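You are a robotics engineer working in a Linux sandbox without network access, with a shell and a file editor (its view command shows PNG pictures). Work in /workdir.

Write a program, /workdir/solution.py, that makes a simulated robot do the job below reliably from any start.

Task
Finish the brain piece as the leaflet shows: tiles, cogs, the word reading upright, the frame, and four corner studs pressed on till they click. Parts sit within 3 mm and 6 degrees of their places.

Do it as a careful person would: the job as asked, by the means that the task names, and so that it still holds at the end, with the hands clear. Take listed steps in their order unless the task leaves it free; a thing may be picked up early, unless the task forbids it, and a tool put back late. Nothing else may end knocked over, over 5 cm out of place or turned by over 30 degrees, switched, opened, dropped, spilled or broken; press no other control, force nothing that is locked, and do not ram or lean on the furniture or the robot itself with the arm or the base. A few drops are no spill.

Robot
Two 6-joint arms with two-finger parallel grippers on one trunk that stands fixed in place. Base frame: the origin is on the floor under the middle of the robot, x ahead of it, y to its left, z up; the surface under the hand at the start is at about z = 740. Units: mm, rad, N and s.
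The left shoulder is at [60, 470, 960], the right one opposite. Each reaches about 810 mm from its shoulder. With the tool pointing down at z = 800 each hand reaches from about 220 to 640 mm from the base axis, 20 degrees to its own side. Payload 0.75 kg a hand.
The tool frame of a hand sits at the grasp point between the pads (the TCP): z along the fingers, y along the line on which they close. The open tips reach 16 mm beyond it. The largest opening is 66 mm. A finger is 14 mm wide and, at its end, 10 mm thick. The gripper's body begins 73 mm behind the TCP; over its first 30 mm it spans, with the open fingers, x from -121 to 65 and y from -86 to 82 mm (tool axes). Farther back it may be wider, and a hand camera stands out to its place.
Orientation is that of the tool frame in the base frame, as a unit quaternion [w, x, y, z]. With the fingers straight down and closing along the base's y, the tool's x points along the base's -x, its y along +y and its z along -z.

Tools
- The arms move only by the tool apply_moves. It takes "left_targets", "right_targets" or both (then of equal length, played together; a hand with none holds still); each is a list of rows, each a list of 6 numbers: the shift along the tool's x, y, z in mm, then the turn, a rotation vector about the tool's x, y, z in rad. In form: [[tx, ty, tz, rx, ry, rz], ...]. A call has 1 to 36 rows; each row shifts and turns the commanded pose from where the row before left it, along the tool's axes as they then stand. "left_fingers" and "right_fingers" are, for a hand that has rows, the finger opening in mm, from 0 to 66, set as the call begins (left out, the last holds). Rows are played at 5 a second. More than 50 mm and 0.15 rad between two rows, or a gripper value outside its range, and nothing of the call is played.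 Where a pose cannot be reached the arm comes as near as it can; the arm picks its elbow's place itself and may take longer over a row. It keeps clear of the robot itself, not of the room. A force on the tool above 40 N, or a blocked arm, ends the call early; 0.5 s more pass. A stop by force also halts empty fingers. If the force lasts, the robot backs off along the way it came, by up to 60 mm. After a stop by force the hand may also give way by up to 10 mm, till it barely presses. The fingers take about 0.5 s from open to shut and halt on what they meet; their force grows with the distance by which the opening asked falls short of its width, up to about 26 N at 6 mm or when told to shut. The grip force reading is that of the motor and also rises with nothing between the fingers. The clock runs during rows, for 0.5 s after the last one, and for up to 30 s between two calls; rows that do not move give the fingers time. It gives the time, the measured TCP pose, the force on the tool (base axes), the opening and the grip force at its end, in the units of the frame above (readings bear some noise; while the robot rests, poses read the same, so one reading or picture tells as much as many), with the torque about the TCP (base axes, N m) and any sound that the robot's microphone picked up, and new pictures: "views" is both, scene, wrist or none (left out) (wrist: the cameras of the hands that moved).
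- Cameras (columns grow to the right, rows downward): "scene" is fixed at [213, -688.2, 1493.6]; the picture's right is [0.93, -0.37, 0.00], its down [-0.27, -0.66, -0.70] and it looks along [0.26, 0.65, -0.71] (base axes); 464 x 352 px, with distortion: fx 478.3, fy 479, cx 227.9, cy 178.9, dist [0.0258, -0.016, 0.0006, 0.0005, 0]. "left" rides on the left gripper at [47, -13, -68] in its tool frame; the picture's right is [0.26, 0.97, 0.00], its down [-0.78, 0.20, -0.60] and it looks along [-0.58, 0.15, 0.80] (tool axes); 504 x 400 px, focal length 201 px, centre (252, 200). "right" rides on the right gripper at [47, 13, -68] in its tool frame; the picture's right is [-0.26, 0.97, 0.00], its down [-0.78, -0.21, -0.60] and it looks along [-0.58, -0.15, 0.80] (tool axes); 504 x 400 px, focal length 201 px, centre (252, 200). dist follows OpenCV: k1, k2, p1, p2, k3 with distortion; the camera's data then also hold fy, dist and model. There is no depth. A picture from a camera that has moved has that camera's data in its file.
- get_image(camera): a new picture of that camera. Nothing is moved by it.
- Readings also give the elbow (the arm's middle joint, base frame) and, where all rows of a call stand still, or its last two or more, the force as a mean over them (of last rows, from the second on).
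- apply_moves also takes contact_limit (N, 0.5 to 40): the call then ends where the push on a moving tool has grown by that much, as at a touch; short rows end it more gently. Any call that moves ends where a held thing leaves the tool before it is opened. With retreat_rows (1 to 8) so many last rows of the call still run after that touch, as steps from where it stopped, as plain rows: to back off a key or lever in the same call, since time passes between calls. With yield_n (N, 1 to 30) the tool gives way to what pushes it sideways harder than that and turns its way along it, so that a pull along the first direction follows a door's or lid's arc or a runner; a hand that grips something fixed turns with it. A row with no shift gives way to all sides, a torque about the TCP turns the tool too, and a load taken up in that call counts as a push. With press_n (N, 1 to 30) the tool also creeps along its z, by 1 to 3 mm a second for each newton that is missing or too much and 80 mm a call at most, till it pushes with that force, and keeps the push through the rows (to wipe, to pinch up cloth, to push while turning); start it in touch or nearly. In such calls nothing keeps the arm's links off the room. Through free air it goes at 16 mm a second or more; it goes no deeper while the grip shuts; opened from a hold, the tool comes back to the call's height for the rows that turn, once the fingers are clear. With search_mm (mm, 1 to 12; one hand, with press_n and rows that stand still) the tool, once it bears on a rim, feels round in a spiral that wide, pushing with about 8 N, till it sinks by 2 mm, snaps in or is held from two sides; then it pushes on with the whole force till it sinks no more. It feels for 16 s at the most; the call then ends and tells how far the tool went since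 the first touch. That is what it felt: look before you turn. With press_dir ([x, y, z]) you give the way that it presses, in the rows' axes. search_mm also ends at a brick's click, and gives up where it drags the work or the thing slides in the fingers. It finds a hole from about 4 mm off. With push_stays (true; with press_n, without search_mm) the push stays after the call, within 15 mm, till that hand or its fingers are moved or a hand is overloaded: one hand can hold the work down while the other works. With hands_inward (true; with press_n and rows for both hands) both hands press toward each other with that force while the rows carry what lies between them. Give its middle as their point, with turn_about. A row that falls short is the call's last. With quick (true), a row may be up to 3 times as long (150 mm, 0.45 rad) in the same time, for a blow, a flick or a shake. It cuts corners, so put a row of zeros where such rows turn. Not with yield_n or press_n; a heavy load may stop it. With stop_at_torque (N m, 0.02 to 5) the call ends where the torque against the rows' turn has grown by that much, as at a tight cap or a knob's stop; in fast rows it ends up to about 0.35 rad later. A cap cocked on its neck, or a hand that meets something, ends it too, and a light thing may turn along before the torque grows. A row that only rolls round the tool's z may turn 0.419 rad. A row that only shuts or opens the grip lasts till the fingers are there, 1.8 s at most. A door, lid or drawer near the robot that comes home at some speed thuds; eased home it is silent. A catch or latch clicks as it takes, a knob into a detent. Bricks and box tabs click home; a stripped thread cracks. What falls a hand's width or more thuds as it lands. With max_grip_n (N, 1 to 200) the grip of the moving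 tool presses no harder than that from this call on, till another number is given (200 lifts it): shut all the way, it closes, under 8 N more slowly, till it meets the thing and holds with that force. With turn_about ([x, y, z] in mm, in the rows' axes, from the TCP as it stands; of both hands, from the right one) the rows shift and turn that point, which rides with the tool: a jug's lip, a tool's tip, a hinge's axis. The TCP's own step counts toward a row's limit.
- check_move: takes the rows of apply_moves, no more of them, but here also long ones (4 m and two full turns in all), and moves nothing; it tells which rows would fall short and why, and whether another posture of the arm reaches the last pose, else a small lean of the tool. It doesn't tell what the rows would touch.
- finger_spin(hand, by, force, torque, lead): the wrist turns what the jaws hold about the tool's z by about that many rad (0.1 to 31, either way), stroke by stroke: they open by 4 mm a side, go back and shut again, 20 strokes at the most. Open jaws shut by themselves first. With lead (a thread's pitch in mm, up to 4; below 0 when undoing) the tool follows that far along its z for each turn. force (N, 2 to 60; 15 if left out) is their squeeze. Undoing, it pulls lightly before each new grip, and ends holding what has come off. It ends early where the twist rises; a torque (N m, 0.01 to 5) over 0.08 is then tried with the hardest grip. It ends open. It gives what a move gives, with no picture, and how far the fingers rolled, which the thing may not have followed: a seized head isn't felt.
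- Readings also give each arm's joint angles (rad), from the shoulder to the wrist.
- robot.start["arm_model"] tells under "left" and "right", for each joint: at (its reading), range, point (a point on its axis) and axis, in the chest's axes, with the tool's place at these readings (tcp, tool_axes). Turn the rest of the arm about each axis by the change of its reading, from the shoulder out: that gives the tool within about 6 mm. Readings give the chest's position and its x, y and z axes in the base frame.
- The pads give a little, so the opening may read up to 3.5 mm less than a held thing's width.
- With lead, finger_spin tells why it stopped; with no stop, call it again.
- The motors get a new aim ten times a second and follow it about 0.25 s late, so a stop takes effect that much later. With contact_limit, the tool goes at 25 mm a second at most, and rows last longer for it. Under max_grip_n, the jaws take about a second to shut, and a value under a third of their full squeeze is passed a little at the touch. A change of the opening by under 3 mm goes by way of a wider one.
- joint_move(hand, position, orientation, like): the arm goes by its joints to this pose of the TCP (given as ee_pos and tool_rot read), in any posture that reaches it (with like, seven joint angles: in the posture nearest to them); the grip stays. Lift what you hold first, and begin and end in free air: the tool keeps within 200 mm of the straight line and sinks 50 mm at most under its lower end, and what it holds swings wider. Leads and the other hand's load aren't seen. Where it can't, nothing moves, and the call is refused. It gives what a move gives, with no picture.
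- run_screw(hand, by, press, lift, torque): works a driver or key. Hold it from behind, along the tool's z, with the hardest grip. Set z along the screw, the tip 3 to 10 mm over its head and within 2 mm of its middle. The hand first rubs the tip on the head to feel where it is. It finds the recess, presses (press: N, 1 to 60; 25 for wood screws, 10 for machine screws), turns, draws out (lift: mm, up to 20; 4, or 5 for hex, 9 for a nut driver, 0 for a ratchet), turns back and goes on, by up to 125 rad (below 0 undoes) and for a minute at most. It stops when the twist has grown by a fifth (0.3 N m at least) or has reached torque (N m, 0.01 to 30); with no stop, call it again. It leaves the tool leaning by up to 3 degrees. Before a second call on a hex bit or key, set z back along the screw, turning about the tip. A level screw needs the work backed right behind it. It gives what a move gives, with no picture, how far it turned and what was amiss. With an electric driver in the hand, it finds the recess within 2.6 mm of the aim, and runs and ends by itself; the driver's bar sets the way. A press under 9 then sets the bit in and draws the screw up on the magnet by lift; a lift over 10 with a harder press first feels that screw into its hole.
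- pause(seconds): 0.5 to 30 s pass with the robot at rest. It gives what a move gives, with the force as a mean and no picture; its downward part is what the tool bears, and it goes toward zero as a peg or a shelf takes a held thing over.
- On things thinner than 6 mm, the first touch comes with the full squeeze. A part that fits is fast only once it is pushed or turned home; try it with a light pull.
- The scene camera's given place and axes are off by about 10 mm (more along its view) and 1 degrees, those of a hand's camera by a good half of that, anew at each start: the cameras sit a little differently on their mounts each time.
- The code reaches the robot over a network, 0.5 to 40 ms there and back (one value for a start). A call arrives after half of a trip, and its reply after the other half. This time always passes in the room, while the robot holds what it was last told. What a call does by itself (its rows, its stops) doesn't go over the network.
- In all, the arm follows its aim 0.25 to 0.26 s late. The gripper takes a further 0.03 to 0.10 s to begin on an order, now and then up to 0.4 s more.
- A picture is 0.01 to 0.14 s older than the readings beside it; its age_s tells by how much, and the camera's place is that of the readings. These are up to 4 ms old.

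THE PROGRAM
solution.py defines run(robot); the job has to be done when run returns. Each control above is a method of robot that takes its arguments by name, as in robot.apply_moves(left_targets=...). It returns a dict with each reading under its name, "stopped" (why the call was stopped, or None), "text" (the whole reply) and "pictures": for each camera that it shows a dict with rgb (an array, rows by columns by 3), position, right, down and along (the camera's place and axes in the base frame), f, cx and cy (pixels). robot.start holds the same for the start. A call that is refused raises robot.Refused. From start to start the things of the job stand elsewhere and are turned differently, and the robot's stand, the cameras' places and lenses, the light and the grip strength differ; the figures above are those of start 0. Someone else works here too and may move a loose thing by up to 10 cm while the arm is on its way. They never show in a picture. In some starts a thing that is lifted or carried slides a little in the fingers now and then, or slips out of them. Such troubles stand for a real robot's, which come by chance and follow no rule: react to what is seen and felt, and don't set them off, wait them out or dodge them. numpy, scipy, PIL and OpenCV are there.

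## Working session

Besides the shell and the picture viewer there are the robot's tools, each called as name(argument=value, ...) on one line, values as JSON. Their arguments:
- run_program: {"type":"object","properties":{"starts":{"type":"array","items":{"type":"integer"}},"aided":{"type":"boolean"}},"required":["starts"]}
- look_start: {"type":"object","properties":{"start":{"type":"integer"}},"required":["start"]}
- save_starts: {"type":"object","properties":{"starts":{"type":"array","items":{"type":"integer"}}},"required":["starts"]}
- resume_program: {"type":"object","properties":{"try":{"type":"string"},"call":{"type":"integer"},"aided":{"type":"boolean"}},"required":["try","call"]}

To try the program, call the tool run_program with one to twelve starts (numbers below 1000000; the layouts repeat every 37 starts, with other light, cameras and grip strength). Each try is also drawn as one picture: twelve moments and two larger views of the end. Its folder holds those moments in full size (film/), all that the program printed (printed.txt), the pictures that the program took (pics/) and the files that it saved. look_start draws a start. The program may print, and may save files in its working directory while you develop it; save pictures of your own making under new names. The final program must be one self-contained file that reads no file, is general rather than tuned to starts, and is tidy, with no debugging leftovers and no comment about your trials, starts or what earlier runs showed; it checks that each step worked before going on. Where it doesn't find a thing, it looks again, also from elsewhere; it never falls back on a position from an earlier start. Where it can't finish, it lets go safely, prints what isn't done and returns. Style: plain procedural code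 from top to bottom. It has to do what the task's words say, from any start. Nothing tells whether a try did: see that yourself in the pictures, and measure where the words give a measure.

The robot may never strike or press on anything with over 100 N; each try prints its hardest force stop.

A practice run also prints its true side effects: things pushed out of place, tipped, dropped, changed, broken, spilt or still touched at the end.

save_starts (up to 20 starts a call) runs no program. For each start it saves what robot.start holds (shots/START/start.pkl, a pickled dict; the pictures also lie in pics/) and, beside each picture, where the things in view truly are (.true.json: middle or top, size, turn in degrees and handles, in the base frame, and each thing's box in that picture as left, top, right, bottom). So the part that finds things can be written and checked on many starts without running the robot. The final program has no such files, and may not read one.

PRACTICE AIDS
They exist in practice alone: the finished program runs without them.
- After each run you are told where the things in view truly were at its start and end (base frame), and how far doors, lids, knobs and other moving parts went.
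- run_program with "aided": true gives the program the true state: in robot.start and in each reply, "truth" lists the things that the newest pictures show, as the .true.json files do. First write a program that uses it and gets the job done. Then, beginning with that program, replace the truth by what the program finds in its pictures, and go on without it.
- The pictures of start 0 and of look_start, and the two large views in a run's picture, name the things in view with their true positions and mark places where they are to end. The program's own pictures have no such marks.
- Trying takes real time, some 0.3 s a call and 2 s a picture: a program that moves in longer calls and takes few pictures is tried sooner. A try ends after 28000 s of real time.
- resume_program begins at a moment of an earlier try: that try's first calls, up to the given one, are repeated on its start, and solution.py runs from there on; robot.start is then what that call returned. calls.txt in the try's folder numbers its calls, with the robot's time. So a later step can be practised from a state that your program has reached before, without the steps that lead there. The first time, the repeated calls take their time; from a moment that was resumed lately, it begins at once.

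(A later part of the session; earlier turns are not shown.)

```bash
cd /workdir; cat src/30_shapes.py src/40_fit.py | grep -v '#DBG'
```

```text
# ---------------------------------------------------------------- shapes

TABLE_Z, BOARD_Z, PANEL_Z = 740.0, 746.0, 756.0
PAPER_Z, POCKET_Z, SLOT_Z, COLLAR_Z, POST_Z, POST_AT = 4.5, -3.1, -5.3, 5.0, 25.2, 88.0
POCKETS = {"red tile": (40.4, -24.0), "teal tile": (37.3, 42.2)}
AXLES = {"small cog": (-55.0, -4.0), "large cog": (-47.0, -47.0)}
SLOT = (22.0, -58.0)
CORNERS = [(u * POST_AT, v * POST_AT) for u in (-1, 1) for v in (-1, 1)]
ROUND = 24
EDGE_FIELDS = ("point", "along", "face", "other", "tint", "sharp")
# What an edge looks like from its inside: any change, lighter, darker or of a colour.
ANY, LIGHT, DARK, RED, TEAL, GOLD, GRAY = range(7)


def box_corners(low, high):
    return np.array([[x, y, z] for x in (low[0], high[0]) for y in (low[1], high[1]) for z in (low[2], high[2])],
                    float)


def ring(centre, radius, z, count, start=0.0):
    angles = start + np.arange(count) * 2 * np.pi / count
    return np.c_[centre[0] + radius * np.cos(angles), centre[1] + radius * np.sin(angles), np.full(count, float(z))]


def rectangle(centre, half_u, half_v, z):
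    return np.array([[centre[0] + u * half_u, centre[1] + v * half_v, z]
                     for u, v in ((-1, -1), (1, -1), (1, 1), (-1, 1))], float)


def turned(centre, profile, count=24):
    """The corners of a body of revolution with the given (radius, z) rings."""
    return np.vstack([ring(centre, radius, z, count) for radius, z in profile])


def solid(corners):
    """A convex body as the planes that bound it."""
    return np.unique(np.round(ConvexHull(corners).equations, 4), axis=0)


def moved_solid(frame, planes):
    normals = planes[:, :3] @ frame[:3, :3].T
    return np.c_[normals, planes[:, 3] - normals @ frame[:3, 3]]


def edge(start, end, face, other, tint, spacing):
    """Samples of the edge between two faces; the first face lies on its left."""
    length = np.linalg.norm(end - start)
    count = max(1, int(round(length / spacing)) - 1)
    points = start + (np.arange(1, count + 1) / (count + 1))[:, None] * (end - start)
    sharp = not 0.7 < face @ other < 0.9999
    return [(point, (end - start) / length, face, other, tint, sharp) for point in points]


def outline(corners, tint, spacing=2.0, face=UP):
    """Samples of a flat outline, listed anticlockwise."""
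    return [sample for start, end in zip(corners, np.roll(corners, -1, 0))
            for sample in edge(start, end, face, face, tint, spacing)]


def body_edges(corners, tint, spacing=2.0):
    """Samples of all edges of a convex body."""
    hull, samples = ConvexHull(corners), []
    for index, (triangle, neighbours) in enumerate(zip(hull.simplices, hull.neighbors)):
        for apex, neighbour in enumerate(neighbours):
            face, other = hull.equations[index, :3], hull.equations[neighbour, :3]
            if neighbour > index and face @ other < 0.9999:
                start, end = corners[np.delete(triangle, apex)]
                if np.cross(end - start, corners[triangle[apex]] - start) @ face < 0:
                    start, end = end, start
                samples += edge(start, end, face, other, tint, spacing)
    return samples


def shape(samples, bodies):
    out = {name: np.array(column) for name, column in zip(EDGE_FIELDS, zip(*samples))}
    out["solids"] = [solid(corners) for corners in bodies]
    out["corners"] = np.vstack(bodies)
    return out


def panel_shape():
    plate = box_corners((-100, -100, -8.6), (100, 100, 0))
    paper = box_corners((-39.3, -40.8, 0), (62.85, 64.8, PAPER_Z))
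    samples = [sample[:5] + (False,) for sample in body_edges(plate, DARK, 5)]
    samples += outline(rectangle((11.77, 12.0), 51.08, 52.77, PAPER_Z), LIGHT, 3)
    samples += outline(rectangle(SLOT, 30.8, 8.85, 0), DARK, 4)
    bodies = [plate, paper]
    for centre in POCKETS.values():
        samples += outline(rectangle(centre, 9.3, 9.3, PAPER_Z), DARK, 3)
    for centre in AXLES.values():
        samples += outline(ring(centre, 6.9, COLLAR_Z, 18), GOLD)
        bodies.append(turned(centre, [(3, 0), (3, 17)], 8))
    for centre in CORNERS:
        post = turned(centre, [(3.9, 0), (3.9, POST_Z)], 20)
        samples += [sample for sample in body_edges(post, ANY) if sample[0][2] > 2]
        bodies.append(turned(centre, [(3.8, 0), (3.8, POST_Z)], 10))
    return shape(samples, bodies)


def finger_corners(width, side):
    """A finger's tapering end and its root, in the tool frame."""
    end = [[8.55, 0, 16.5], [-1.6, 0, 16], [-27, 6.4, -60], [22, 6.4, -60], [24, 35.5, -60], [-27, 35.5, -60]]
    root = box_corners((-27, 10, -70), (24, 60, -21))
    return [(np.array(corners) + [0, width / 2, 0]) * [1, side, 1] for corners in (end, root)]


def finger_solids(width):
    return [solid(corners) for side in (-1, 1) for corners in finger_corners(width, side)]


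def finger_shape(width):
    """The outline of both fingers as their camera sees it."""
    line = np.array([[14.75, 14.47, -15], [8.55, 0.15, 16.5], [-1.58, -0.1, 15.97], [-20.24, 4.74, -40]])
    samples = []
    for side in (-1, 1):
        corners = ((line + [0, width / 2, 0]) * [1, side, 1])[::side]
        face = unit(np.array([0.6, 0, -0.8]))
        for start, end in zip(corners, corners[1:]):
            samples += edge(start, end, face, face, DARK, np.linalg.norm(end - start) / 12)
    return dict(shape(samples, [box_corners((0, 0, 0), (1, 1, 1))]), solids=[])


# ---------------------------------------------------------------- fitting shapes to pictures

def developed(arm, raw):
    """A camera's picture with its softness and its colour cast taken out."""
    rgb = raw.astype(np.float32)
    return np.maximum(rgb + arm["softness"] * (rgb - cv2.GaussianBlur(rgb, (0, 0), 1.5)), 0) * arm["balance"]


def make_view(job, hand, picture):
    """A picture with the joint readings that belong to it."""
    arm = job[hand]
    axes = Rotation.from_matrix(np.array([picture[name] for name in ("right", "down", "along")]).T).as_matrix()
    tool = pose(axes @ MOUNT[hand][:3, :3].T, forward(hand, arm["joints"])[:3, 3])
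    arm["joints"] = backward(hand, tool)
    return {"hand": hand, "joints": arm["joints"], "width": arm["width"], "raw": picture["rgb"],
            "rgb": developed(arm, picture["rgb"]), "correction": np.eye(4),
            "f": picture["f"], "centre": np.array([picture["cx"], picture["cy"]]) - 0.5}


def view_tool(job, view):
    return view["correction"] @ true_tool(view["hand"], view["joints"], job[view["hand"]]["errors"])


def view_camera(job, view):
    return view_tool(job, view) @ camera_mount(view["hand"], job[view["hand"]]["errors"])


def project(view, points):
    return view["f"] * points[..., :2] / np.maximum(points[..., 2:], 1e-3) + view["centre"]


def in_picture(view, points, margin=3):
    pixels, size = project(view, points), np.array(view["rgb"].shape[1::-1])
    return (points[..., 2] > 10) & np.all((pixels > margin) & (pixels < size - 1 - margin), axis=-1)


def hidden(eye, points, solids, margin=0.0):
    """Which points lie behind any of the solids, each grown by the margin."""
    out = np.zeros(len(points), bool)
    for planes in solids:
        at_eye = planes[:, :3] @ eye + planes[:, 3] - margin
        at_point = points @ planes[:, :3].T + planes[:, 3] - margin
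        crossing = at_eye / (at_eye - at_point + 1e-12)
        enters = np.where((at_eye > 0) & (at_point <= 0), crossing, 0).max(1)
        leaves = np.where((at_eye <= 0) & (at_point > 0), crossing, 1).min(1)
        out |= (enters < leaves) & ~((at_eye > 0) & (at_point > 0)).any(1)
    return out


def ramp(value, low, high):
    return np.clip((value - low) / (high - low), 0, 1)


def likeness(rgb, tint):
    """How well colours match a tint, from 0 to 1."""
    red, green, blue = np.moveaxis(rgb + 6, -1, 0)
    if tint == RED:
        return ramp(1 - np.maximum(green, blue) / red, 0.30, 0.45)
    if tint == TEAL:
        return ramp(1 - red / np.minimum(green, blue), 0.10, 0.28)
    if tint == GOLD:
        return ramp(1 - blue / green, 0.38, 0.55) * ramp(green / red, 0.52, 0.66)
    return ramp(blue / red, 0.68, 0.85)


def visible_edges(view, model, frame, blocks, margin):
    """The samples of a shape that a camera sees; frame and blocks are given in the camera's frame."""
    eye = inverse(frame)[:3, 3]
    toward = eye - model["point"]
    front, behind = ((toward * model[name]).sum(1) > 0 for name in ("face", "other"))
    crease = front & behind & (model["face"] != model["other"]).any(1)
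    index = np.flatnonzero((front != behind) | (front & behind & model["sharp"]))
    index = index[in_picture(view, carry(frame, model["point"][index]))]
    index = index[~hidden(eye, model["point"][index], model["solids"], -0.2)]
    points = carry(frame, model["point"][index])
    keep = ~hidden(np.zeros(3), points, blocks, margin)
    index, points = index[keep], points[keep]
    along = np.where(front[index, None], 1, -1) * model["along"][index] @ frame[:3, :3].T
    pixels = project(view, points)
    tangent = unit(project(view, points + 0.05 * along) - pixels)
    return {"index": index, "point": points, "pixel": pixels, "tangent": tangent,
            "normal": np.c_[-tangent[:, 1], tangent[:, 0]],
            "tint": np.where(crease[index], ANY, model["tint"][index])}


def edge_strength(view, edges, reach):
    """The evidence for each edge sample at half-pixel steps along its outward normal."""
    steps = np.arange(-reach - 2, reach + 2.01, 0.5)
    colours = 0
    for aside in (-0.8, 0.8):
        at = (edges["pixel"] + aside * edges["tangent"])[:, None] + steps[:, None] * edges["normal"][:, None]
        colours = colours + 0.5 * cv2.remap(view["rgb"], at.astype(np.float32), None, cv2.INTER_CUBIC,
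                                            borderMode=cv2.BORDER_REPLICATE)
    change = colours[:, 5:-3] - colours[:, 3:-5]
    slope = np.linalg.norm(change, axis=2) / np.sqrt(3)
    inner, outer = np.maximum(colours[:, 1:-7], 0), np.maximum(colours[:, 7:-1], 0)
    belief = np.ones_like(slope)
    for tint in np.unique(edges["tint"]):
        rows = edges["tint"] == tint
        if tint in (LIGHT, DARK):
            belief[rows] = change[rows].sum(2) * (1 if tint == DARK else -1) > 0
        elif tint != ANY:
            belief[rows] = 0.04 + np.maximum(likeness(inner[rows], tint) - likeness(outer[rows], tint), 0)
    return steps[4:-4], slope, belief * slope / (slope + 4 + 0.06 * np.maximum(colours[:, 4:-4].mean(2), 0))


def find_edges(view, edges, reach):
    """For each sample, how far along its normal the edge lies, and how sure that is."""
    steps, slope, belief = edge_strength(view, edges, reach)
    peak = np.zeros(slope.shape, bool)
    peak[:, 1:-1] = (slope[:, 1:-1] >= slope[:, :-2]) & (slope[:, 1:-1] > slope[:, 2:])
    score = peak * belief
    best = np.clip(np.argmax(score * np.exp(-0.8 * (steps / reach) ** 2), 1), 1, len(steps) - 2)
    rows = np.arange(len(best))
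    low, top, high = slope[rows, best - 1], slope[rows, best], slope[rows, best + 1]
    offset = steps[best] + 0.25 * np.clip((low - high) / (low - 2 * top + high - 1e-6), -1, 1)
    return offset, score[rows, best] * (top > 2.5)


def overall_match(matches, along):
    """The samples' mean match, lowered where the edges of one direction are missing."""
    weights = (along @ ring((0, 0), 1, 0, 12)[:, :2].T) ** 2
    weakest = ((matches @ weights + 3 * matches.mean()) / (weights.sum(0) + 3)).min()
    return float(min(matches.mean(), weakest + 0.15))


def fit_shape(model, frame, sights, expected, stiffness, reaches):
    """Moves a shape till its edges lie on those of the pictures.

    Each sight is a view, its camera's pose, the solids in the way and their margin. The stiffness
    (an inverse covariance, in the shape's axes) holds the shape to its expected pose.
    """
    result = {"pose": frame, "information": np.zeros((6, 6)), "match": 0.0, "count": 0}
    for reach in reaches:
        found = []
        for view, camera, blocks, margin in sights:
            edges = visible_edges(view, model, inverse(camera) @ frame, blocks, margin)
            if len(edges["index"]):
                offset, sure = find_edges(view, edges, reach)
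                found.append((view, inverse(camera), edges["index"], edges["normal"],
                              edges["pixel"] + offset[:, None] * edges["normal"], sure))
        if not found:
            return dict(result, match=0.0, count=0)
        sure = np.concatenate([item[5] for item in found])
        for _ in range(3):
            slopes, misses = [], []
            for view, to_camera, index, normal, target, _ in found:
                in_camera, local = to_camera @ frame, model["point"][index]
                points = carry(in_camera, local)
                misses.append(((target - project(view, points)) * normal).sum(1))
                pull = np.c_[normal, -(normal * points[:, :2]).sum(1) / points[:, 2]] * view["f"] / points[:, 2:]
                pull = pull @ in_camera[:3, :3]
                slopes.append(np.c_[pull, np.cross(local, pull)])
            slopes, misses = np.vstack(slopes), np.concatenate(misses)
            weight = sure / (1 + (misses / (0.22 * reach)) ** 2) / (0.2 * reach) ** 2
            weight *= min(1, 80 / len(sure))
            information = slopes.T @ (weight[:, None] * slopes)
            pulled = slopes.T @ (weight * misses) + stiffness @ untwist(inverse(frame) @ expected)
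            frame = frame @ twist(np.linalg.solve(information + stiffness, pulled))
        along = model["along"][np.concatenate([item[2] for item in found])] @ frame[:2, :3].T
        result = {"pose": frame, "information": information, "count": len(sure),
                  "match": overall_match(np.minimum(sure / 0.4, 1) * np.exp(-0.5 * (misses / 0.7) ** 2), along)}
    return result


def held_to(spread):
    return np.diag(1 / np.array(spread, float) ** 2)


def sight_of(job, view, others=(), margin=1.0):
    """A view as fit_shape takes it, with the fingers and other (pose, shape) things in the way."""
    camera = view_camera(job, view)
    to_camera = inverse(camera_mount(view["hand"], job[view["hand"]]["errors"]))
    blocks = [moved_solid(to_camera, planes) for planes in finger_solids(view["width"])]
    for frame, model in others:
        blocks += [moved_solid(inverse(camera) @ frame, planes) for planes in model["solids"]]
    return view, camera, blocks, margin


def edge_votes(model, frame, shifts, sight, gradients):
    """How well a shape's outline lies on a picture's edges after each of many shifts."""
    view, camera, blocks, margin = sight
    edges = visible_edges(view, model, inverse(camera) @ frame, blocks, margin)
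    if not len(edges["index"]):
        return np.zeros(len(shifts)), 0
    at = project(view, edges["point"] + (shifts @ camera[:3, :3])[:, None]).astype(np.float32)
    across = sum(cv2.remap(gradient, at, None, cv2.INTER_LINEAR) * edges["normal"][:, axis, None]
                 for axis, gradient in enumerate(gradients))
    slope = np.linalg.norm(across, axis=2)
    return (slope / (slope + 12)).sum(1), len(edges["index"])


def locate(model, frames, shifts, sights, stiffness, tries=3):
    """The best fit of a shape, begun from the likeliest of many turns and shifts."""
    smooth = [cv2.GaussianBlur(sight[0]["rgb"], (0, 0), 1.0) for sight in sights]
    gradients = [[cv2.Sobel(picture, -1, *axis, scale=1 / 8) for axis in ((1, 0), (0, 1))] for picture in smooth]
    starts = []
    for frame in frames:
        votes, counts = zip(*(edge_votes(model, frame, shifts, *pair) for pair in zip(sights, gradients)))
        votes = sum(votes) / (sum(counts) + 5)
        starts.append((votes.max(), shift(*shifts[np.argmax(votes)]) @ frame))
    fits = [fit_shape(model, frame, sights, frame, stiffness, (4, 3, 3, 2, 2))
            for _, frame in sorted(starts, key=lambda start: -start[0])[:tries]]
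    return max(fits, key=lambda fit: fit["match"])


def shift_grid(reach, step, heights=(0,)):
    steps = np.arange(-reach, reach + 0.01, step)
    return np.array([(x, y, z) for x in steps for y in steps for z in heights], float)


def mark_match(kind, frame, sights):
    """How well a part's mark shows where this pose puts it, or None if no view faces it."""
    scores = []
    for view, camera, blocks, margin in sights:
        in_camera = inverse(camera) @ frame
        points = carry(in_camera, kind["mark"]["point"])
        shown = in_picture(view, points) & ~hidden(np.zeros(3), points, blocks, margin)
        if -unit(points.mean(0)) @ in_camera[:3, :3] @ kind["mark"]["face"] > 0.22 and shown.mean() > 0.7:
            at = project(view, points[None, shown]).astype(np.float32)
            shades = cv2.remap(view["rgb"], at, None, cv2.INTER_LINEAR)[0].mean(1)
            shades, wanted = (values - values.mean() for values in (shades / shades.mean(), kind["mark"]["shade"][shown]))
            scores.append(shades @ unit(wanted) / np.sqrt(shades @ shades + 0.01 * len(shades)))
    return max(scores, default=None)


def is_printed(kind):
    return bool(kind["mark"]) and not kind["round"]


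def print_match(kind, frame, sights):
    """How well a block's letters or flower show in a pose; fair for other parts, and where no view faces them."""
    score = mark_match(kind, frame, sights) if is_printed(kind) else None
    return 0.5 if score is None else score


def worth(kind, fit, sights):
    """A fit's match, checked by what is printed on the part, since printed lines can pass for edges."""
    return fit["match"] + 0.6 * (print_match(kind, fit["pose"], sights) - 0.5)


def by_print(kind, fit, starts, sights, stiffness):
    """Mends a fit that has taken printed lines for edges, from the start that shows the print best."""
    score = print_match(kind, fit["pose"], sights)
    if score >= 0.5:
        return fit
    open_sights = [(view, camera, [], margin) for view, camera, _, margin in sights]
    start = max(starts, key=lambda frame: mark_match(kind, frame, open_sights) or 0)
    other = fit_shape(kind, start, sights, start, stiffness, (4, 3, 3, 2, 2))
    clearer = (mark_match(kind, other["pose"], sights) or 0) > max(score + 0.15, 0.4)
    return other if clearer or worth(kind, other, sights) > worth(kind, fit, sights) + 0.4 else fit
```

```bash
cd /workdir; cat src/50_calib.py src/55_survey.py src/60_detect.py | grep -v '#DBG'
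```

```text
# ---------------------------------------------------------------- maps of the table

MAP_LOW, MAP_HIGH = np.array([160.0, -680.0]), np.array([880.0, 680.0])


def map_grid(cell):
    return np.meshgrid(*(np.arange(low, high, cell) for low, high in zip(MAP_LOW, MAP_HIGH)), indexing="ij", sparse=True)


def table_map(job, view, z, cell, others=(), slant=2.1):
    """A view laid flat on the plane at height z (rows along x, columns along y), and where it holds."""
    _, camera, blocks, _ = sight_of(job, view, others)
    rows, columns = view["rgb"].shape[:2]
    grid = np.dstack(np.meshgrid(np.arange(0, columns, 4), np.arange(0, rows, 4))) + 1.5
    rays = unit(np.dstack([(grid - view["centre"]) / view["f"], np.ones(grid.shape[:2])]).reshape(-1, 3))
    sinking = -rays @ camera[2, :3]
    ends = rays * (camera[2, 3] - z) / np.maximum(sinking, 0.1)[:, None]
    free = (sinking > 1 / slant) & ~hidden(np.zeros(3), ends, blocks, 2.5)
    free = cv2.resize(np.uint8(free.reshape(grid.shape[:2])), (columns, rows), interpolation=cv2.INTER_NEAREST)
    lens = np.array([[view["f"], 0, view["centre"][0]], [0, view["f"], view["centre"][1]], [0, 0, 1]])
    warp = lens @ (inverse(camera) @ [[0, cell, MAP_LOW[0]], [cell, 0, MAP_LOW[1]], [0, 0, z], [0, 0, 1]])[:3]
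    x, y = map_grid(cell)
    flat, valid = (cv2.warpPerspective(picture, warp, (y.size, x.size), flags=cv2.WARP_INVERSE_MAP | way)
                   for picture, way in ((view["rgb"], cv2.INTER_LINEAR), (free, cv2.INTER_NEAREST)))
    return flat, (valid > 0) & (np.hypot(x - camera[0, 3], y - camera[1, 3]) < slant * (camera[2, 3] - z))


def match_pattern(flat, valid, cell, pattern, size, yaws):
    """Where a pattern (a function of u and v, 0 where it tells nothing) best fits a map."""
    best = (-1.0, None)
    valid = valid.astype(np.float32)
    flat = flat.astype(np.float32) * valid
    x, y = np.meshgrid(*[np.arange(-size, size + 1) * cell] * 2, indexing="ij")
    for yaw in yaws:
        wanted = pattern(x * np.cos(yaw) + y * np.sin(yaw), y * np.cos(yaw) - x * np.sin(yaw)).astype(np.float32)
        used = (wanted != 0).astype(np.float32)
        count, sum_a, sum_aa, sum_b, sum_bb, sum_ab = (
            cv2.filter2D(a, -1, b, borderType=cv2.BORDER_CONSTANT) for a, b in (
                (valid, used), (flat, used), (flat * flat, used), (valid, wanted), (valid, wanted ** 2),
                (flat, wanted)))
        count = np.maximum(count, 1)
        spread = np.maximum(sum_aa - sum_a ** 2 / count, 0.02 * count) * np.maximum(sum_bb - sum_b ** 2 / count, 1)
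        score = (sum_ab - sum_a * sum_b / count) / np.sqrt(spread) * np.sqrt(count / used.sum())
        at = np.unravel_index(np.argmax(score), score.shape)
        if score[at] > best[0]:
            best = (float(score[at]), (*(MAP_LOW + np.array(at) * cell), yaw))
    return best


def panel_pattern(u, v):
    out = np.where(np.maximum(abs(u), abs(v)) < 100, 0.3, np.where(np.maximum(abs(u), abs(v)) < 112, 1.1, 0))
    out[(abs(u - 11.8) < 51) & (abs(v - 12) < 53)] = 1.7
    for centre in POCKETS.values():
        out[np.maximum(abs(u - centre[0]), abs(v - centre[1])) < 10] = 0.2
    for centre in AXLES.values():
        out[np.hypot(u - centre[0], v - centre[1]) < 7] = 1.2
    return out


def spot_panel(job, view, yaws):
    """A score and the panel's rough pose in one view."""
    flat, valid = table_map(job, view, PANEL_Z + 2, 4.0)
    score, (x, y, yaw) = match_pattern(np.log(flat.mean(2) + 25), valid, 4.0, panel_pattern, 40, yaws)
    return score, level(x, y, PANEL_Z, yaw)


# ---------------------------------------------------------------- calibration

def measure_fingers(job, hand, views):
    """Finds how the camera sits on the hand, and how soft it is, from the open fingers, which are dark in every view."""
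    brightest = np.sort([view["raw"].mean(2) for view in views], axis=0)[-2].astype(np.float32)
    limit = cv2.threshold(brightest.astype(np.uint8), 0, 255, cv2.THRESH_OTSU)[0]
    outline_only = cv2.GaussianBlur(np.float32(200) * (brightest > 0.8 * limit), (0, 0), 1)
    to_camera = frame_shift_matrix(inverse(MOUNT[hand]))
    stiffness, fit = to_camera.T @ held_to(ARM_SPREAD[6:12]) @ to_camera, {"pose": np.eye(4)}
    for gray, reaches in ((outline_only, (40, 40, 30, 20, 12, 8, 5)), (brightest, (3, 2, 2))):
        sight = (dict(views[0], rgb=np.dstack([gray] * 3)), MOUNT[hand], [], 0)
        fit = fit_shape(finger_shape(66.0), fit["pose"], [sight], np.eye(4), stiffness, reaches)
    if fit["match"] > 0.6:
        job[hand]["mount"] = inverse(fit["pose"]) @ MOUNT[hand]
        job[hand]["errors"][6:12] = untwist(inverse(MOUNT[hand]) @ job[hand]["mount"])
        edges = visible_edges(sight[0], finger_shape(66.0), inverse(job[hand]["mount"]), [], 0)
        slope = edge_strength(sight[0], edges, 3)[1]
        job[hand]["softness"] = float(np.clip(4.8 - 18 * np.median(slope.max(1) / (slope.sum(1) + 1e-6)), 0, 2))
    return fit["match"] > 0.6


def calibration_misses(job, hand, errors, panel):
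    """How badly an arm's errors and the panel's pose explain all that its camera has measured."""
    arm, mount = job[hand], camera_mount(hand, errors)
    misses = [untwist(mount @ inverse(arm["mount"])) / [0.4, 0.15, 0.4, 0.3 * DEG, 0.3 * DEG, 0.2 * DEG]]
    for joints, seen, root in arm["keys"]:
        misses.append(root @ untwist(mount @ seen @ inverse(panel) @ true_tool(hand, joints, errors)))
    return np.array(misses)


def calibrate(job, rounds=2):
    """Fits the errors of both arms and the panel's place to all key views."""
    size = len(ARM_SPREAD)
    scale = np.r_[ARM_SPREAD, ARM_SPREAD, 100, 100, 1]
    state = np.r_[job["left"]["errors"], job["right"]["errors"], job["panel"][:2, 3], yaw_of(job["panel"])]
    for _ in range(rounds):
        normal = np.diag(np.r_[np.ones(2 * size), 0.01, 0.01, 0.01])
        pull = np.r_[-state[:-3] / scale[:-3], 0, 0, 0]
        for number, hand in enumerate(HANDS):
            if "mount" not in job[hand]:
                continue
            columns = np.r_[number * size:(number + 1) * size, 2 * size:2 * size + 3]
            tries = [state[columns] + nudge for nudge in np.vstack([0 * columns, np.diag(scale[columns] * 1e-4)])]
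            misses = np.array([calibration_misses(job, hand, own[:-3], level(own[-3], own[-2], PANEL_Z, own[-1]))
                               for own in tries])
            weight = np.repeat(1 / np.sqrt(1 + (misses[0] ** 2).sum(1) / 20), 6)
            slopes = (misses[1:] - misses[0]).reshape(len(columns), -1) / 1e-4
            normal[np.ix_(columns, columns)] += (slopes * weight) @ slopes.T
            pull[columns] -= slopes @ (weight * misses[0].ravel())
        state = state + np.linalg.solve(normal, pull) * scale
    job["left"]["errors"], job["right"]["errors"] = state[:size], state[size:-3]
    job["panel"] = level(state[-3], state[-2], PANEL_Z, state[-1])


def track_panel(job, view, start, spread, reaches, others=()):
    """The panel's pose as one view shows it; spread tells how far off the tool may be."""
    to_tool = frame_shift_matrix(inverse(view_tool(job, view)) @ start)
    stiffness = to_tool.T @ held_to([spread] * 3 + [spread * 0.2 * DEG] * 3) @ to_tool
    return fit_shape(job["panel shape"], start, [sight_of(job, view, others)], start, stiffness, reaches)


def add_key(job, view, fit):
    """Keeps a view of the panel for the calibration."""
    hand = view["hand"]
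    seen = inverse(view_tool(job, view)) @ fit["pose"]
    to_panel = frame_shift_matrix(inverse(seen))
    information = to_panel.T @ fit["information"] @ to_panel + held_to([30] * 3 + [0.2] * 3)
    spread = np.linalg.inv(information) + np.diag(np.array([0.2] * 3 + [0.06 * DEG] * 3) ** 2)
    in_camera = inverse(view_camera(job, view)) @ fit["pose"]
    job[hand]["keys"].append((view["joints"], in_camera, np.linalg.cholesky(np.linalg.inv(spread)).T))


# ---------------------------------------------------------------- the first look round

# Poses of the left hand as x, y, z, heading and lean (degrees); the right hand mirrors them.
REST = (310, 400, 980, 0, 0)
SURVEY = [(310, 330, 950, 10, -8), (330, 170, 950, -35, -5), (400, 30, 940, -75, 8), (400, 70, 900, -5, 5),
          (470, 60, 950, -5, 22), (520, 230, 960, -25, 14), (480, 400, 950, 25, 8)]


def mirrored(hand, x, y, z, heading, lean):
    return pose(tool_rot(heading * SIDE[hand] * DEG, lean * DEG), (x, y * SIDE[hand], z))


def start_job(robot):
    job = {"robot": robot, "panel shape": panel_shape(), "kinds": part_kinds(),
           "placed": [], "loose": [], "missed": [], "clicked": False, "surveys": 0, "setbacks": 0,
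           "chance": np.random.default_rng(0)}
    for hand in HANDS:
        job[hand] = {"errors": np.zeros(len(ARM_SPREAD)), "aim": read_pose(robot.start, hand), "drag": 2.7,
                     "astray": False, "parked": True, "softness": 0.0,
                     "band": DEAD_BAND.copy(), "balance": np.ones(3, np.float32), "keys": []}
    take_readings(job, robot.start)
    return job


def learn_arm(job, hand, views):
    """Calibrates an arm on those of its views that show the panel."""
    for view in views:
        if "panel" not in job:
            score, start = spot_panel(job, view, np.arange(0, 360, 7.5) * DEG)
        elif len(job[hand]["keys"]) < 3:
            score, start = spot_panel(job, view, yaw_of(job["panel"]) + np.arange(-9, 10, 3) * DEG)
        else:
            score, start = 1.0, job["panel"]
        fit = track_panel(job, view, start, 15, (10, 8, 6, 4, 3, 2, 2))
        if score > 0.45 and fit["match"] > 0.7 and fit["count"] > 150:
            job.setdefault("panel", start)
            add_key(job, view, fit)
            calibrate(job)


def panel_views(job, hand):
    """Views of the panel from three sides, as far as the arm reaches."""
    middle, views = job["panel"][:3, 3], []
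    for turn in (-40, 0, 40):
        rots = [tool_rot(azimuth(hand, middle) + turn * DEG, lean * DEG) for lean in range(5, 36, 5)]
        tools = np.array([pose(rot, middle - 170 * rot[:, 2]) for rot in rots])
        for tool in tools[within_limits(hand, tools, EASY_REACH)][:1]:
            views.append(move(job, hand, [tool], rest=3, look=True))
    move(job, hand, [mirrored(hand, *REST)])
    return views


def survey(job, hand):
    """Views of one half of the table; each new survey takes them from somewhat different places."""
    other = np.array([0, 0, 0, 0, 0]) if job["surveys"] == 0 else np.array([-12, 0, -8, 0, 2]) + np.array(
        [15, 25, 8, 14, 0]) * np.cos(job["surveys"] * np.array([1.1, 2.3, 0.7, 2.9, 0]))
    views = [move(job, hand, [mirrored(hand, *(station + other))], rest=3, opening=66, look=True) for station in SURVEY]
    move(job, hand, [mirrored(hand, *REST)])
    return views
# ---------------------------------------------------------------- finding things

MAP_CELL = 2.0
LEAST_CONTRAST = 0.14


def in_frame(frame, x, y):
    """Places on the map in a level frame's own axes."""
    x, y = x - frame[0, 3], y - frame[1, 3]
    return x * frame[0, 0] + y * frame[1, 0], x * frame[0, 1] + y * frame[1, 1]


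def balance_colours(job, hand, views):
    """Scales a camera's colours so that the board round the panel is gray."""
    u, v = in_frame(job["panel"], *map_grid(4.0))
    around = (np.maximum(abs(u), abs(v)) > 115) & (np.hypot(u, v) < 190)
    colours = np.vstack([flat[valid & around] for flat, valid in (table_map(job, view, BOARD_Z, 4.0) for view in views)])
    blueness = colours[:, 2] / (colours[:, 0] + 1)
    job[hand]["balance"] *= 130 / np.median(colours[blueness > np.median(blueness)], axis=0)
    for view in views:
        view["rgb"] = developed(job[hand], view["raw"])


def evidence_maps(job, views, z, others=()):
    """For each tint, how strongly the views show it at each place."""
    x, y = map_grid(MAP_CELL)
    maps = {tint: np.zeros((x.size, y.size), np.float32) for tint in (RED, TEAL, GOLD, GRAY, LIGHT, DARK)}
    weights = np.zeros((x.size, y.size), np.float32)
    for view in views:
        flat, valid = table_map(job, view, z, MAP_CELL, others)
        if not valid.any():
            continue
        eye = view_camera(job, view)[:3, 3]
        weight = (100 * (eye[2] - z) / ((x - eye[0]) ** 2 + (y - eye[1]) ** 2 + (eye[2] - z) ** 2))[valid] ** 4
        colours = flat[valid]
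        shade = np.clip(colours.mean(1), 1, 255)
        usual = np.full(valid.shape, np.median(shade), np.uint8)
        usual[valid] = shade
        shown = {tint: likeness(colours, tint) for tint in (RED, TEAL, GOLD, GRAY)}
        red, green, blue = colours.T + 6
        sheen = ramp(1 - blue / green, 0.16, 0.26) * ramp(green / red, 0.86, 0.95) * ramp(green, 135, 165)
        shown[GOLD] = np.maximum(shown[GOLD], sheen)
        shown[LIGHT] = ramp(shade / np.maximum(cv2.medianBlur(usual, 41)[valid], 80), 1.03, 1.35) * shown[GRAY]
        shown[DARK] = 1 - ramp(colours.min(1), 60, 190)
        for tint in maps:
            maps[tint][valid] += weight * shown[tint]
        weights[valid] += weight
    return {tint: maps[tint] / (weights + 1e-12) for tint in maps}


def scan(evidence, depth, reach, yaws, inside, outside, coarse=1):
    """The best contrast between the inside of a figure and its surround at each place, and its yaw.

    depth(u, v) tells how far a point lies inside the figure; inside and outside are ranges of it.
    """
    count = int(reach / MAP_CELL / coarse)
    x, y = np.meshgrid(*[np.arange(-count, count + 1) * MAP_CELL * coarse] * 2, indexing="ij")
    small = cv2.resize(evidence, None, fx=1 / coarse, fy=1 / coarse, interpolation=cv2.INTER_AREA)
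    best, best_yaw = np.full(small.shape, -1, np.float32), np.zeros(small.shape, np.float32)
    for yaw in yaws:
        deep = depth(*in_frame(level(0, 0, 0, yaw), x, y))
        inner, outer = ((deep >= low) & (deep < high) for low, high in (inside, outside))
        score = cv2.filter2D(small, -1, np.float32(inner / inner.sum() - outer / outer.sum()),
                             borderType=cv2.BORDER_CONSTANT)
        best_yaw[score > best] = yaw
        best = np.maximum(best, score)
    return (cv2.resize(best, evidence.shape[::-1], interpolation=cv2.INTER_CUBIC),
            cv2.resize(best_yaw, evidence.shape[::-1], interpolation=cv2.INTER_NEAREST))


def box_depth(half_u, half_v):
    return lambda u, v: np.minimum(half_u - abs(u), half_v - abs(v))


def peak(score, yaws, z):
    at = np.unravel_index(np.argmax(score), score.shape)
    return float(score[at]), level(*(MAP_LOW + np.array(at) * MAP_CELL), z, float(yaws[at]))


def find_furniture(job, views):
    """Finds the board and the leaflet's stand; False if either isn't seen."""
    maps = evidence_maps(job, views, TABLE_Z + 3)
    score, yaws = scan(maps[GRAY], box_depth(160, 390), 440, np.arange(-12, 12.1, 0.5) * DEG, (0, 12), (-12, 0))
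    board_score, board = peak(score, yaws, TABLE_Z)
    score, yaws = scan(1 - maps[DARK], lambda u, v: np.where(u < 30, np.minimum(u, 210 - abs(v)), 99), 240,
                       np.arange(-20, 20.1, 1) * DEG, (0, 20), (-12, 0))
    u, v = in_frame(board, *map_grid(MAP_CELL))
    leaflet_score, leaflet = peak(score * (u > 140) * (abs(v) < 300), yaws, TABLE_Z)
    stand = [[x, y, z] for y in (-212.0, 212.0) for x, z in ((-5, 0), (-5, 6), (128, 268), (200, 268), (200, 0))]
    job["board"] = board, shape([], [box_corners((-160, -390, -5), (160, 390, BOARD_Z - TABLE_Z))])
    job["leaflet"] = leaflet, shape([], [np.array(stand)])
    return board_score > 0.3 and leaflet_score > 0.15


def board_depth(job, x, y):
    return box_depth(160, 390)(*in_frame(job["board"][0], x, y))


def table_depth(job, x, y):
    u, v = in_frame(job["board"][0], x, y)
    return box_depth(300, 515)(u - 88, v)


def ground_at(job, x, y):
    u, v = in_frame(job["panel"], x, y)
    return np.select([box_depth(51, 53)(u - 12, v - 12) > 0, box_depth(100, 100)(u, v) > 0, board_depth(job, x, y) > 0],
                     [PANEL_Z + PAPER_Z, PANEL_Z, BOARD_Z], TABLE_Z)


def built(job):
    """The panel and what is already on it, each as a pose and a shape."""
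    return [(job["panel"], job["panel shape"])] + [(thing["pose"], thing["kind"]) for thing in job["placed"]]


def shift_panel(job, frame):
    """Notes that the panel has slid to this pose, with all that is on it."""
    frame = level(*frame[:2, 3], PANEL_Z, yaw_of(frame))
    for thing in job["placed"]:
        thing["pose"] = frame @ inverse(job["panel"]) @ thing["pose"]
    job["panel"] = frame


def middle_of(thing):
    return carry(thing["pose"], UP * thing["kind"]["size"][2] / 2)


def footprint(kind, frame):
    """How far each place on the map lies inside a part's outline."""
    u, v = in_frame(frame, *map_grid(MAP_CELL))
    half = kind["size"] / 2
    return box_depth(*half[:2])(u, v) if half[0] > half[1] else half[0] - np.hypot(u, v)


def detect(job, views):
    """Lists the loose parts that the views show, as many of each kind as are still needed."""
    x, y = map_grid(MAP_CELL)
    u, v = in_frame(job["leaflet"][0], x, y)
    free, on_table = ~((u > -8) & (abs(v) < 214)), table_depth(job, x, y) > 4
    maps = {tint: evidence * free for tint, evidence in evidence_maps(job, views, BOARD_Z + 7, [job["leaflet"]]).items()}
    u, v = in_frame(job["panel"], x, y)
    for centre in CORNERS + list(AXLES.values()):
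        maps[GOLD] *= np.hypot(u - centre[0], v - centre[1]) > 12
    maps[LIGHT] *= box_depth(58, 59)(u - 12, v - 12) < 0
    for thing in job["placed"]:
        maps[thing["kind"]["colour"]] *= footprint(thing["kind"], thing["pose"]) < -20
    job["loose"] = []
    for kind in sorted(job["kinds"].values(), key=lambda kind: -kind["size"][0]):
        half, evidence = kind["size"] / 2, maps[kind["colour"]]
        if half[0] > half[1]:
            depth, turns = box_depth(*half[:2]), np.arange(0, 180, 3 if half[0] > 50 else 10) * DEG
        else:
            depth, turns = (lambda u, v: half[0] - np.hypot(u, v)), [0.0]
        needed = sum(name == kind["name"] for name, _ in STEPS) - sum(thing["kind"] is kind for thing in job["placed"])
        trust = np.prod([1 - 0.3 * (np.hypot(*in_frame(thing["pose"], x, y)) < 20)
                         for thing in job["missed"] if thing["kind"] is kind], axis=0)
        for _ in range(needed):
            score, yaws = scan(evidence, depth, half[0] + 14, turns, (1, 99), (-11, -4), 2 if half[0] > 50 else 1)
            summits = (score > LEAST_CONTRAST) & (score == cv2.dilate(score, np.ones((11, 11))))
            best, frame = peak(score * summits * on_table * trust, yaws, 0)
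            if best > 0:
                evidence *= footprint(kind, frame) < -8
                maps[LIGHT] *= footprint(kind, frame) < -4
                frame[2, 3] = ground_at(job, *frame[:2, 3])
                job["loose"].append({"kind": kind, "pose": frame, "score": best})
```

```bash
cd /workdir; grep -n -v '#DBG' src/*.py | awk -F: '{f=$1; n=$2; sub(/^[^:]*:[^:]*:/,""); if (length($0)>120) print f":"n":"length($0)": "$0}'
```

```text
src/35_parts.py:81:121:         "red tile": (block_shape((17, 17, 17), RED), (17, 17, 17), RED, 4, 9.0, PAPER_Z - POCKET_Z, flower_mark(4, 2.6)),
src/35_parts.py:82:124:         "teal tile": (block_shape((17, 17, 17), TEAL), (17, 17, 17), TEAL, 4, 9.0, PAPER_Z - POCKET_Z, flower_mark(8, 1.4)),
src/40_fit.py:222:122:             shades, wanted = (values - values.mean() for values in (shades / shades.mean(), kind["mark"]["shade"][shown]))
src/50_calib.py:7:121:     return np.meshgrid(*(np.arange(low, high, cell) for low, high in zip(MAP_LOW, MAP_HIGH)), indexing="ij", sparse=True)
src/50_calib.py:70:121:     """Finds how the camera sits on the hand, and how soft it is, from the open fingers, which are dark in every view."""
src/60_detect.py:17:121:     colours = np.vstack([flat[valid & around] for flat, valid in (table_map(job, view, BOARD_Z, 4.0) for view in views)])
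src/60_detect.py:139:121:     maps = {tint: evidence * free for tint, evidence in evidence_maps(job, views, BOARD_Z + 7, [job["leaflet"]]).items()}
src/65_recognise.py:56:122:     """Of the poses in which a block's outline looks the same, the score and pose that best fit its print, seen or not."""
src/65_recognise.py:102:125:         other = locate(kind, likely_poses(job, thing, ways[0], tilts), shift_grid(10, 1.5, (-3, 0, 3)), sights, stiffness, 6)
src/70_plan.py:13:124:                + [(x, y, z) for y in (-28, 0, 28) for x, z in ((68, -73), (47, -64), (-80, -73), (-121, -73), (-121, -135))]
src/70_plan.py:39:125:         rows, columns = (slice(max(int(low), 0), max(int(high) + 2, 0)) for low, high in zip(corners.min(0), corners.max(0)))
src/70_plan.py:84:126:     cost = (((1 + tools[:, 2, 2]) * 12) + (tools[:, 2, 1] / 0.12) ** 2 + (joints[:, 5] / 2.5) ** 2 + (joints[:, 3] / 0.9) ** 2
src/70_plan.py:85:123:             + (np.maximum(wrist_reach(hand, tools) - 560, 0) / 22) ** 2 + (np.maximum(joints[:, 1] / DEG - 62, 0) / 3) ** 2
src/70_plan.py:93:127:     rot = max(Rotation.create_group("O").as_matrix(), key=lambda rot: (thing["pose"][:3, :3] @ rot)[2, 2] + 1e-3 * rot.trace())
src/70_plan.py:128:124:     return dict(table, tools=np.array([level(0, 0, 0, turn * 2 * np.pi / turns) @ table["tools"] for turn in range(turns)]))
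src/70_plan.py:143:122:     patch = np.array([(u, v, 0) for u, v in product(*(np.linspace(-reach, reach, int(reach / 6) + 2) for reach in half))])
src/70_plan.py:174:122:     giver, taker = (min(HANDS, key=lambda hand: costs[hand].min()) for costs in ({h: picks[h][0] for h in HANDS}, places))
src/70_plan.py:179:133:         onward = min((grasp_costs(world, hand, spot, table, 5, np.isfinite(places[hand]))[0] + places[hand]).min() for hand in HANDS)
src/70_plan.py:209:123:     """For each way to hold a part, how awkward it is to right it so. A bar's top must face the hand that takes it over."""
src/70_plan.py:224:128:     return min((grasp_costs(world, hand, settled, table, 5, np.isfinite(costs[hand]))[0] + costs[hand]).min() for hand in HANDS)
src/70_plan.py:242:128:             options += [(total, hand, choice, tool) for total, tool in zip(varied(job, totals), tools[order]) if total < np.inf]
src/70_plan.py:283:121:     costs = [min((grasp_costs(world, hand, shift(0, 0, 1.5) @ job["panel"] @ other, table, 2.5)[0] + table["cost"]).min()
src/70_plan.py:289:121:     """The next pick and put that brings a part toward its place on the panel (without one: to a handy spot), or None."""
src/75_hand.py:55:127:         tools = np.array([[pose(rot, middle - rot @ (22, aside, far + 0.45 * length)) for rot in rots] for aside in (-45, 45)])
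src/75_hand.py:117:129:     return [level(0, 0, 0, part * 2 * np.pi / kind["turns"]) for part in ((0, -1 / 3, 1 / 3) if "cog" in kind["name"] else (0,))]
src/75_hand.py:130:124:     fits = [fit_shape(kind, before @ turn, sights, before @ turn, stiffness, (6, 4, 3, 2, 2)) for turn in tooth_turns(kind)]
src/75_hand.py:140:124:     fit = by_print(kind, fit, (shift(*step) @ frame for step in shifts for frame in frames[2:7:2]), sights, stiffness * 0.3)
src/75_hand.py:224:126:     if still_there(job, thing, move(job, taker, [thing["pose"] @ onward["grasp"] @ shift(0, 0, -45)], opening=66, look=True)):
```

```bash
cd /workdir; cat > dev/lint.py <<'E'
import ast, sys, builtins, symtable
src=open(sys.argv[1]).read(); tree=ast.parse(src)
top=set()
for n in tree.body:
    if isinstance(n,(ast.FunctionDef,)): top.add(n.name)
    elif isinstance(n,ast.Assign):
        for t in n.targets:
            for m in ast.walk(t):
                if isinstance(m,ast.Name): top.add(m.id)
    elif isinstance(n,(ast.Import,ast.ImportFrom)):
        for a in n.names: top.add((a.asname or a.name).split('.')[0])
loads={}
for m in ast.walk(tree):
    if isinstance(m,ast.Name) and isinstance(m.ctx,ast.Load): loads[m.id]=loads.get(m.id,0)+1
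print('unused top:',[t for t in top if t not in loads])
def walk(tab,path):
    for s in tab.get_symbols():
        if s.is_global() and s.is_referenced() and s.get_name() not in top and not hasattr(builtins,s.get_name()): print('undefined',path,s.get_name())
    for c in tab.get_children(): walk(c,path+[c.get_name()])
walk(symtable.symtable(src,'x','exec'),[])
for f in tree.body:
    if isinstance(f,ast.FunctionDef):
        st={m.id for m in ast.walk(f) if isinstance(m,ast.Name) and isinstance(m.ctx,ast.Store)}|{a.arg for a in f.args.args}
        ld={m.id for m in ast.walk(f) if isinstance(m,ast.Name) and isinstance(m.ctx,ast.Load)}
        u=st-ld-{'_'}
        if u: print('unused local',f.name,u)
names=[f.name for f in tree.body if isinstance(f,ast.FunctionDef)]
print('dups',[n for n in set(names) if names.count(n)>1])
E
python3 dev/lint.py solution.py; cat src/90_main.py | grep -v '#DBG'
```

```text
unused top: ['run']
undefined [] u
undefined [] v
undefined [] name
undefined [] corner
undefined [] x
undefined [] y
undefined [] z
unused local plan_transfer {'job'}
dups []
# ---------------------------------------------------------------- the job

MOST_ROUNDS = 28


def first_look(job):
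    """Calibrates both arms and maps the table; False if the panel or the furniture isn't found."""
    views = {}
    for hand in HANDS:
        move(job, hand, [mirrored(hand, *REST)])
        reset_aim(job, hand)
    for hand in HANDS:
        views[hand] = survey(job, hand)
        job[hand]["lens"] = views[hand][0]
        if not measure_fingers(job, hand, views[hand]):
            return False
        learn_arm(job, hand, [views[hand][i] for i in (2, 3, 1, 4, 5, 0)])
    for hand in HANDS:
        if "panel" in job:
            learn_arm(job, hand, panel_views(job, hand))
        if len(job[hand]["keys"]) < 3:
            return False
        balance_colours(job, hand, views[hand])
    found = find_furniture(job, views["left"] + views["right"])
    detect(job, views["left"] + views["right"])
    return found


def look_again(job):
    """Finds the panel and the loose parts anew."""
    for hand in HANDS:
        park(job, hand)
    job["surveys"] += 1
    views = survey(job, "left") + survey(job, "right")
    for pair in (views[2:4], views[9:11], views[5:7], views[12:14]):
        if find_panel(job, pair) is not None:
            break
    detect(job, views)


def take_from_list(job, name, goal):
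    """The spotted part of this kind that lies nearest to the goal, or None."""
    alike = [thing for thing in job["loose"] if thing["kind"]["name"] == name]
    nearest = min(alike, key=lambda thing: np.linalg.norm(thing["pose"][:2, 3] - goal[:2, 3]), default=None)
    job["loose"] = [thing for thing in job["loose"] if thing is not nearest]
    return nearest


def make_room(job):
    """Moves aside those studs that would be hard to get at once the frame stands."""
    frame = [{"kind": job["kinds"][name], "pose": job["panel"] @ place} for name, place in STEPS if "bar" in name]
    for thing in [thing for thing in job["loose"] if thing["kind"]["name"] == "stud"]:
        later = plan_move(dict(job, placed=job["placed"] + frame), thing, STEPS[-1][1])
        near = np.abs(carry(inverse(job["panel"]), thing["pose"][:3, 3])).max() < 170
        if near and (not later or later["rough"]) and inspect(job, thing):
            plan = plan_move(job, thing, None)
            hold = plan and pick(job, thing, plan)
            if hold:
                thing.update(set_down(job, hold, plan["put"]))


def do_step(job, name, place):
    """Fetches a part of this kind and seats it in its place; False if that fails again and again."""
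    thing = None
    job.update(setbacks=0, missed=[], clicked=False)
    for _ in range(MOST_ROUNDS):
        thing = thing or take_from_list(job, name, job["panel"] @ place)
        if not thing:
            look_again(job)
            continue
        spotted = dict(thing)
        plan = (thing.pop("measured", False) or inspect(job, thing)) and plan_move(job, thing, place)
        hold, seated = plan and pick(job, thing, plan), False
        if not plan:
            job["missed"].append(spotted)
            thing, job["loose"] = None, []
        elif hold and not plan["final"]:
            thing = hand_over(job, hold, plan) if "onward" in plan else set_down(job, hold, plan["put"])
            continue
        elif hold and insert(job, hold, plan["place"], plan["put"] @ hold["pose"]):
            thing = {"kind": hold["kind"], "pose": held_pose(job, hold)}
            if "bar" in name or "cog" in name:
                bear(job, hold["hand"], np.zeros(6))
            let_go(job, hold["hand"], plan["width"] + (14 if name == "stud" else 5))
            seated = check_seat(job, thing, place)
        elif hold:
            thing = put_aside(job, hold)
            if hold["panel"] is None:
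                thing, job["loose"] = None, []
        if job["clicked"] if name == "stud" else seated:
            job["placed"].append({"kind": job["kinds"][name], "pose": job["panel"] @ place})
            return True
        job["setbacks"] += 1
    return False


def run(robot):
    job = start_job(robot)
    ready = False
    while not ready and job["surveys"] < 4:
        ready = first_look(job)
        job["surveys"] += not ready
    if ready:
        for name, place in STEPS:
            if not do_step(job, name, place):
                break
            if name == "word":
                make_room(job)
        for hand in HANDS:
            park(job, hand)
        for hand in HANDS:
            move(job, hand, [read_pose(robot.start, hand)])
    for name, _ in STEPS[len(job["placed"]):]:
        print("Not done:", name)
```

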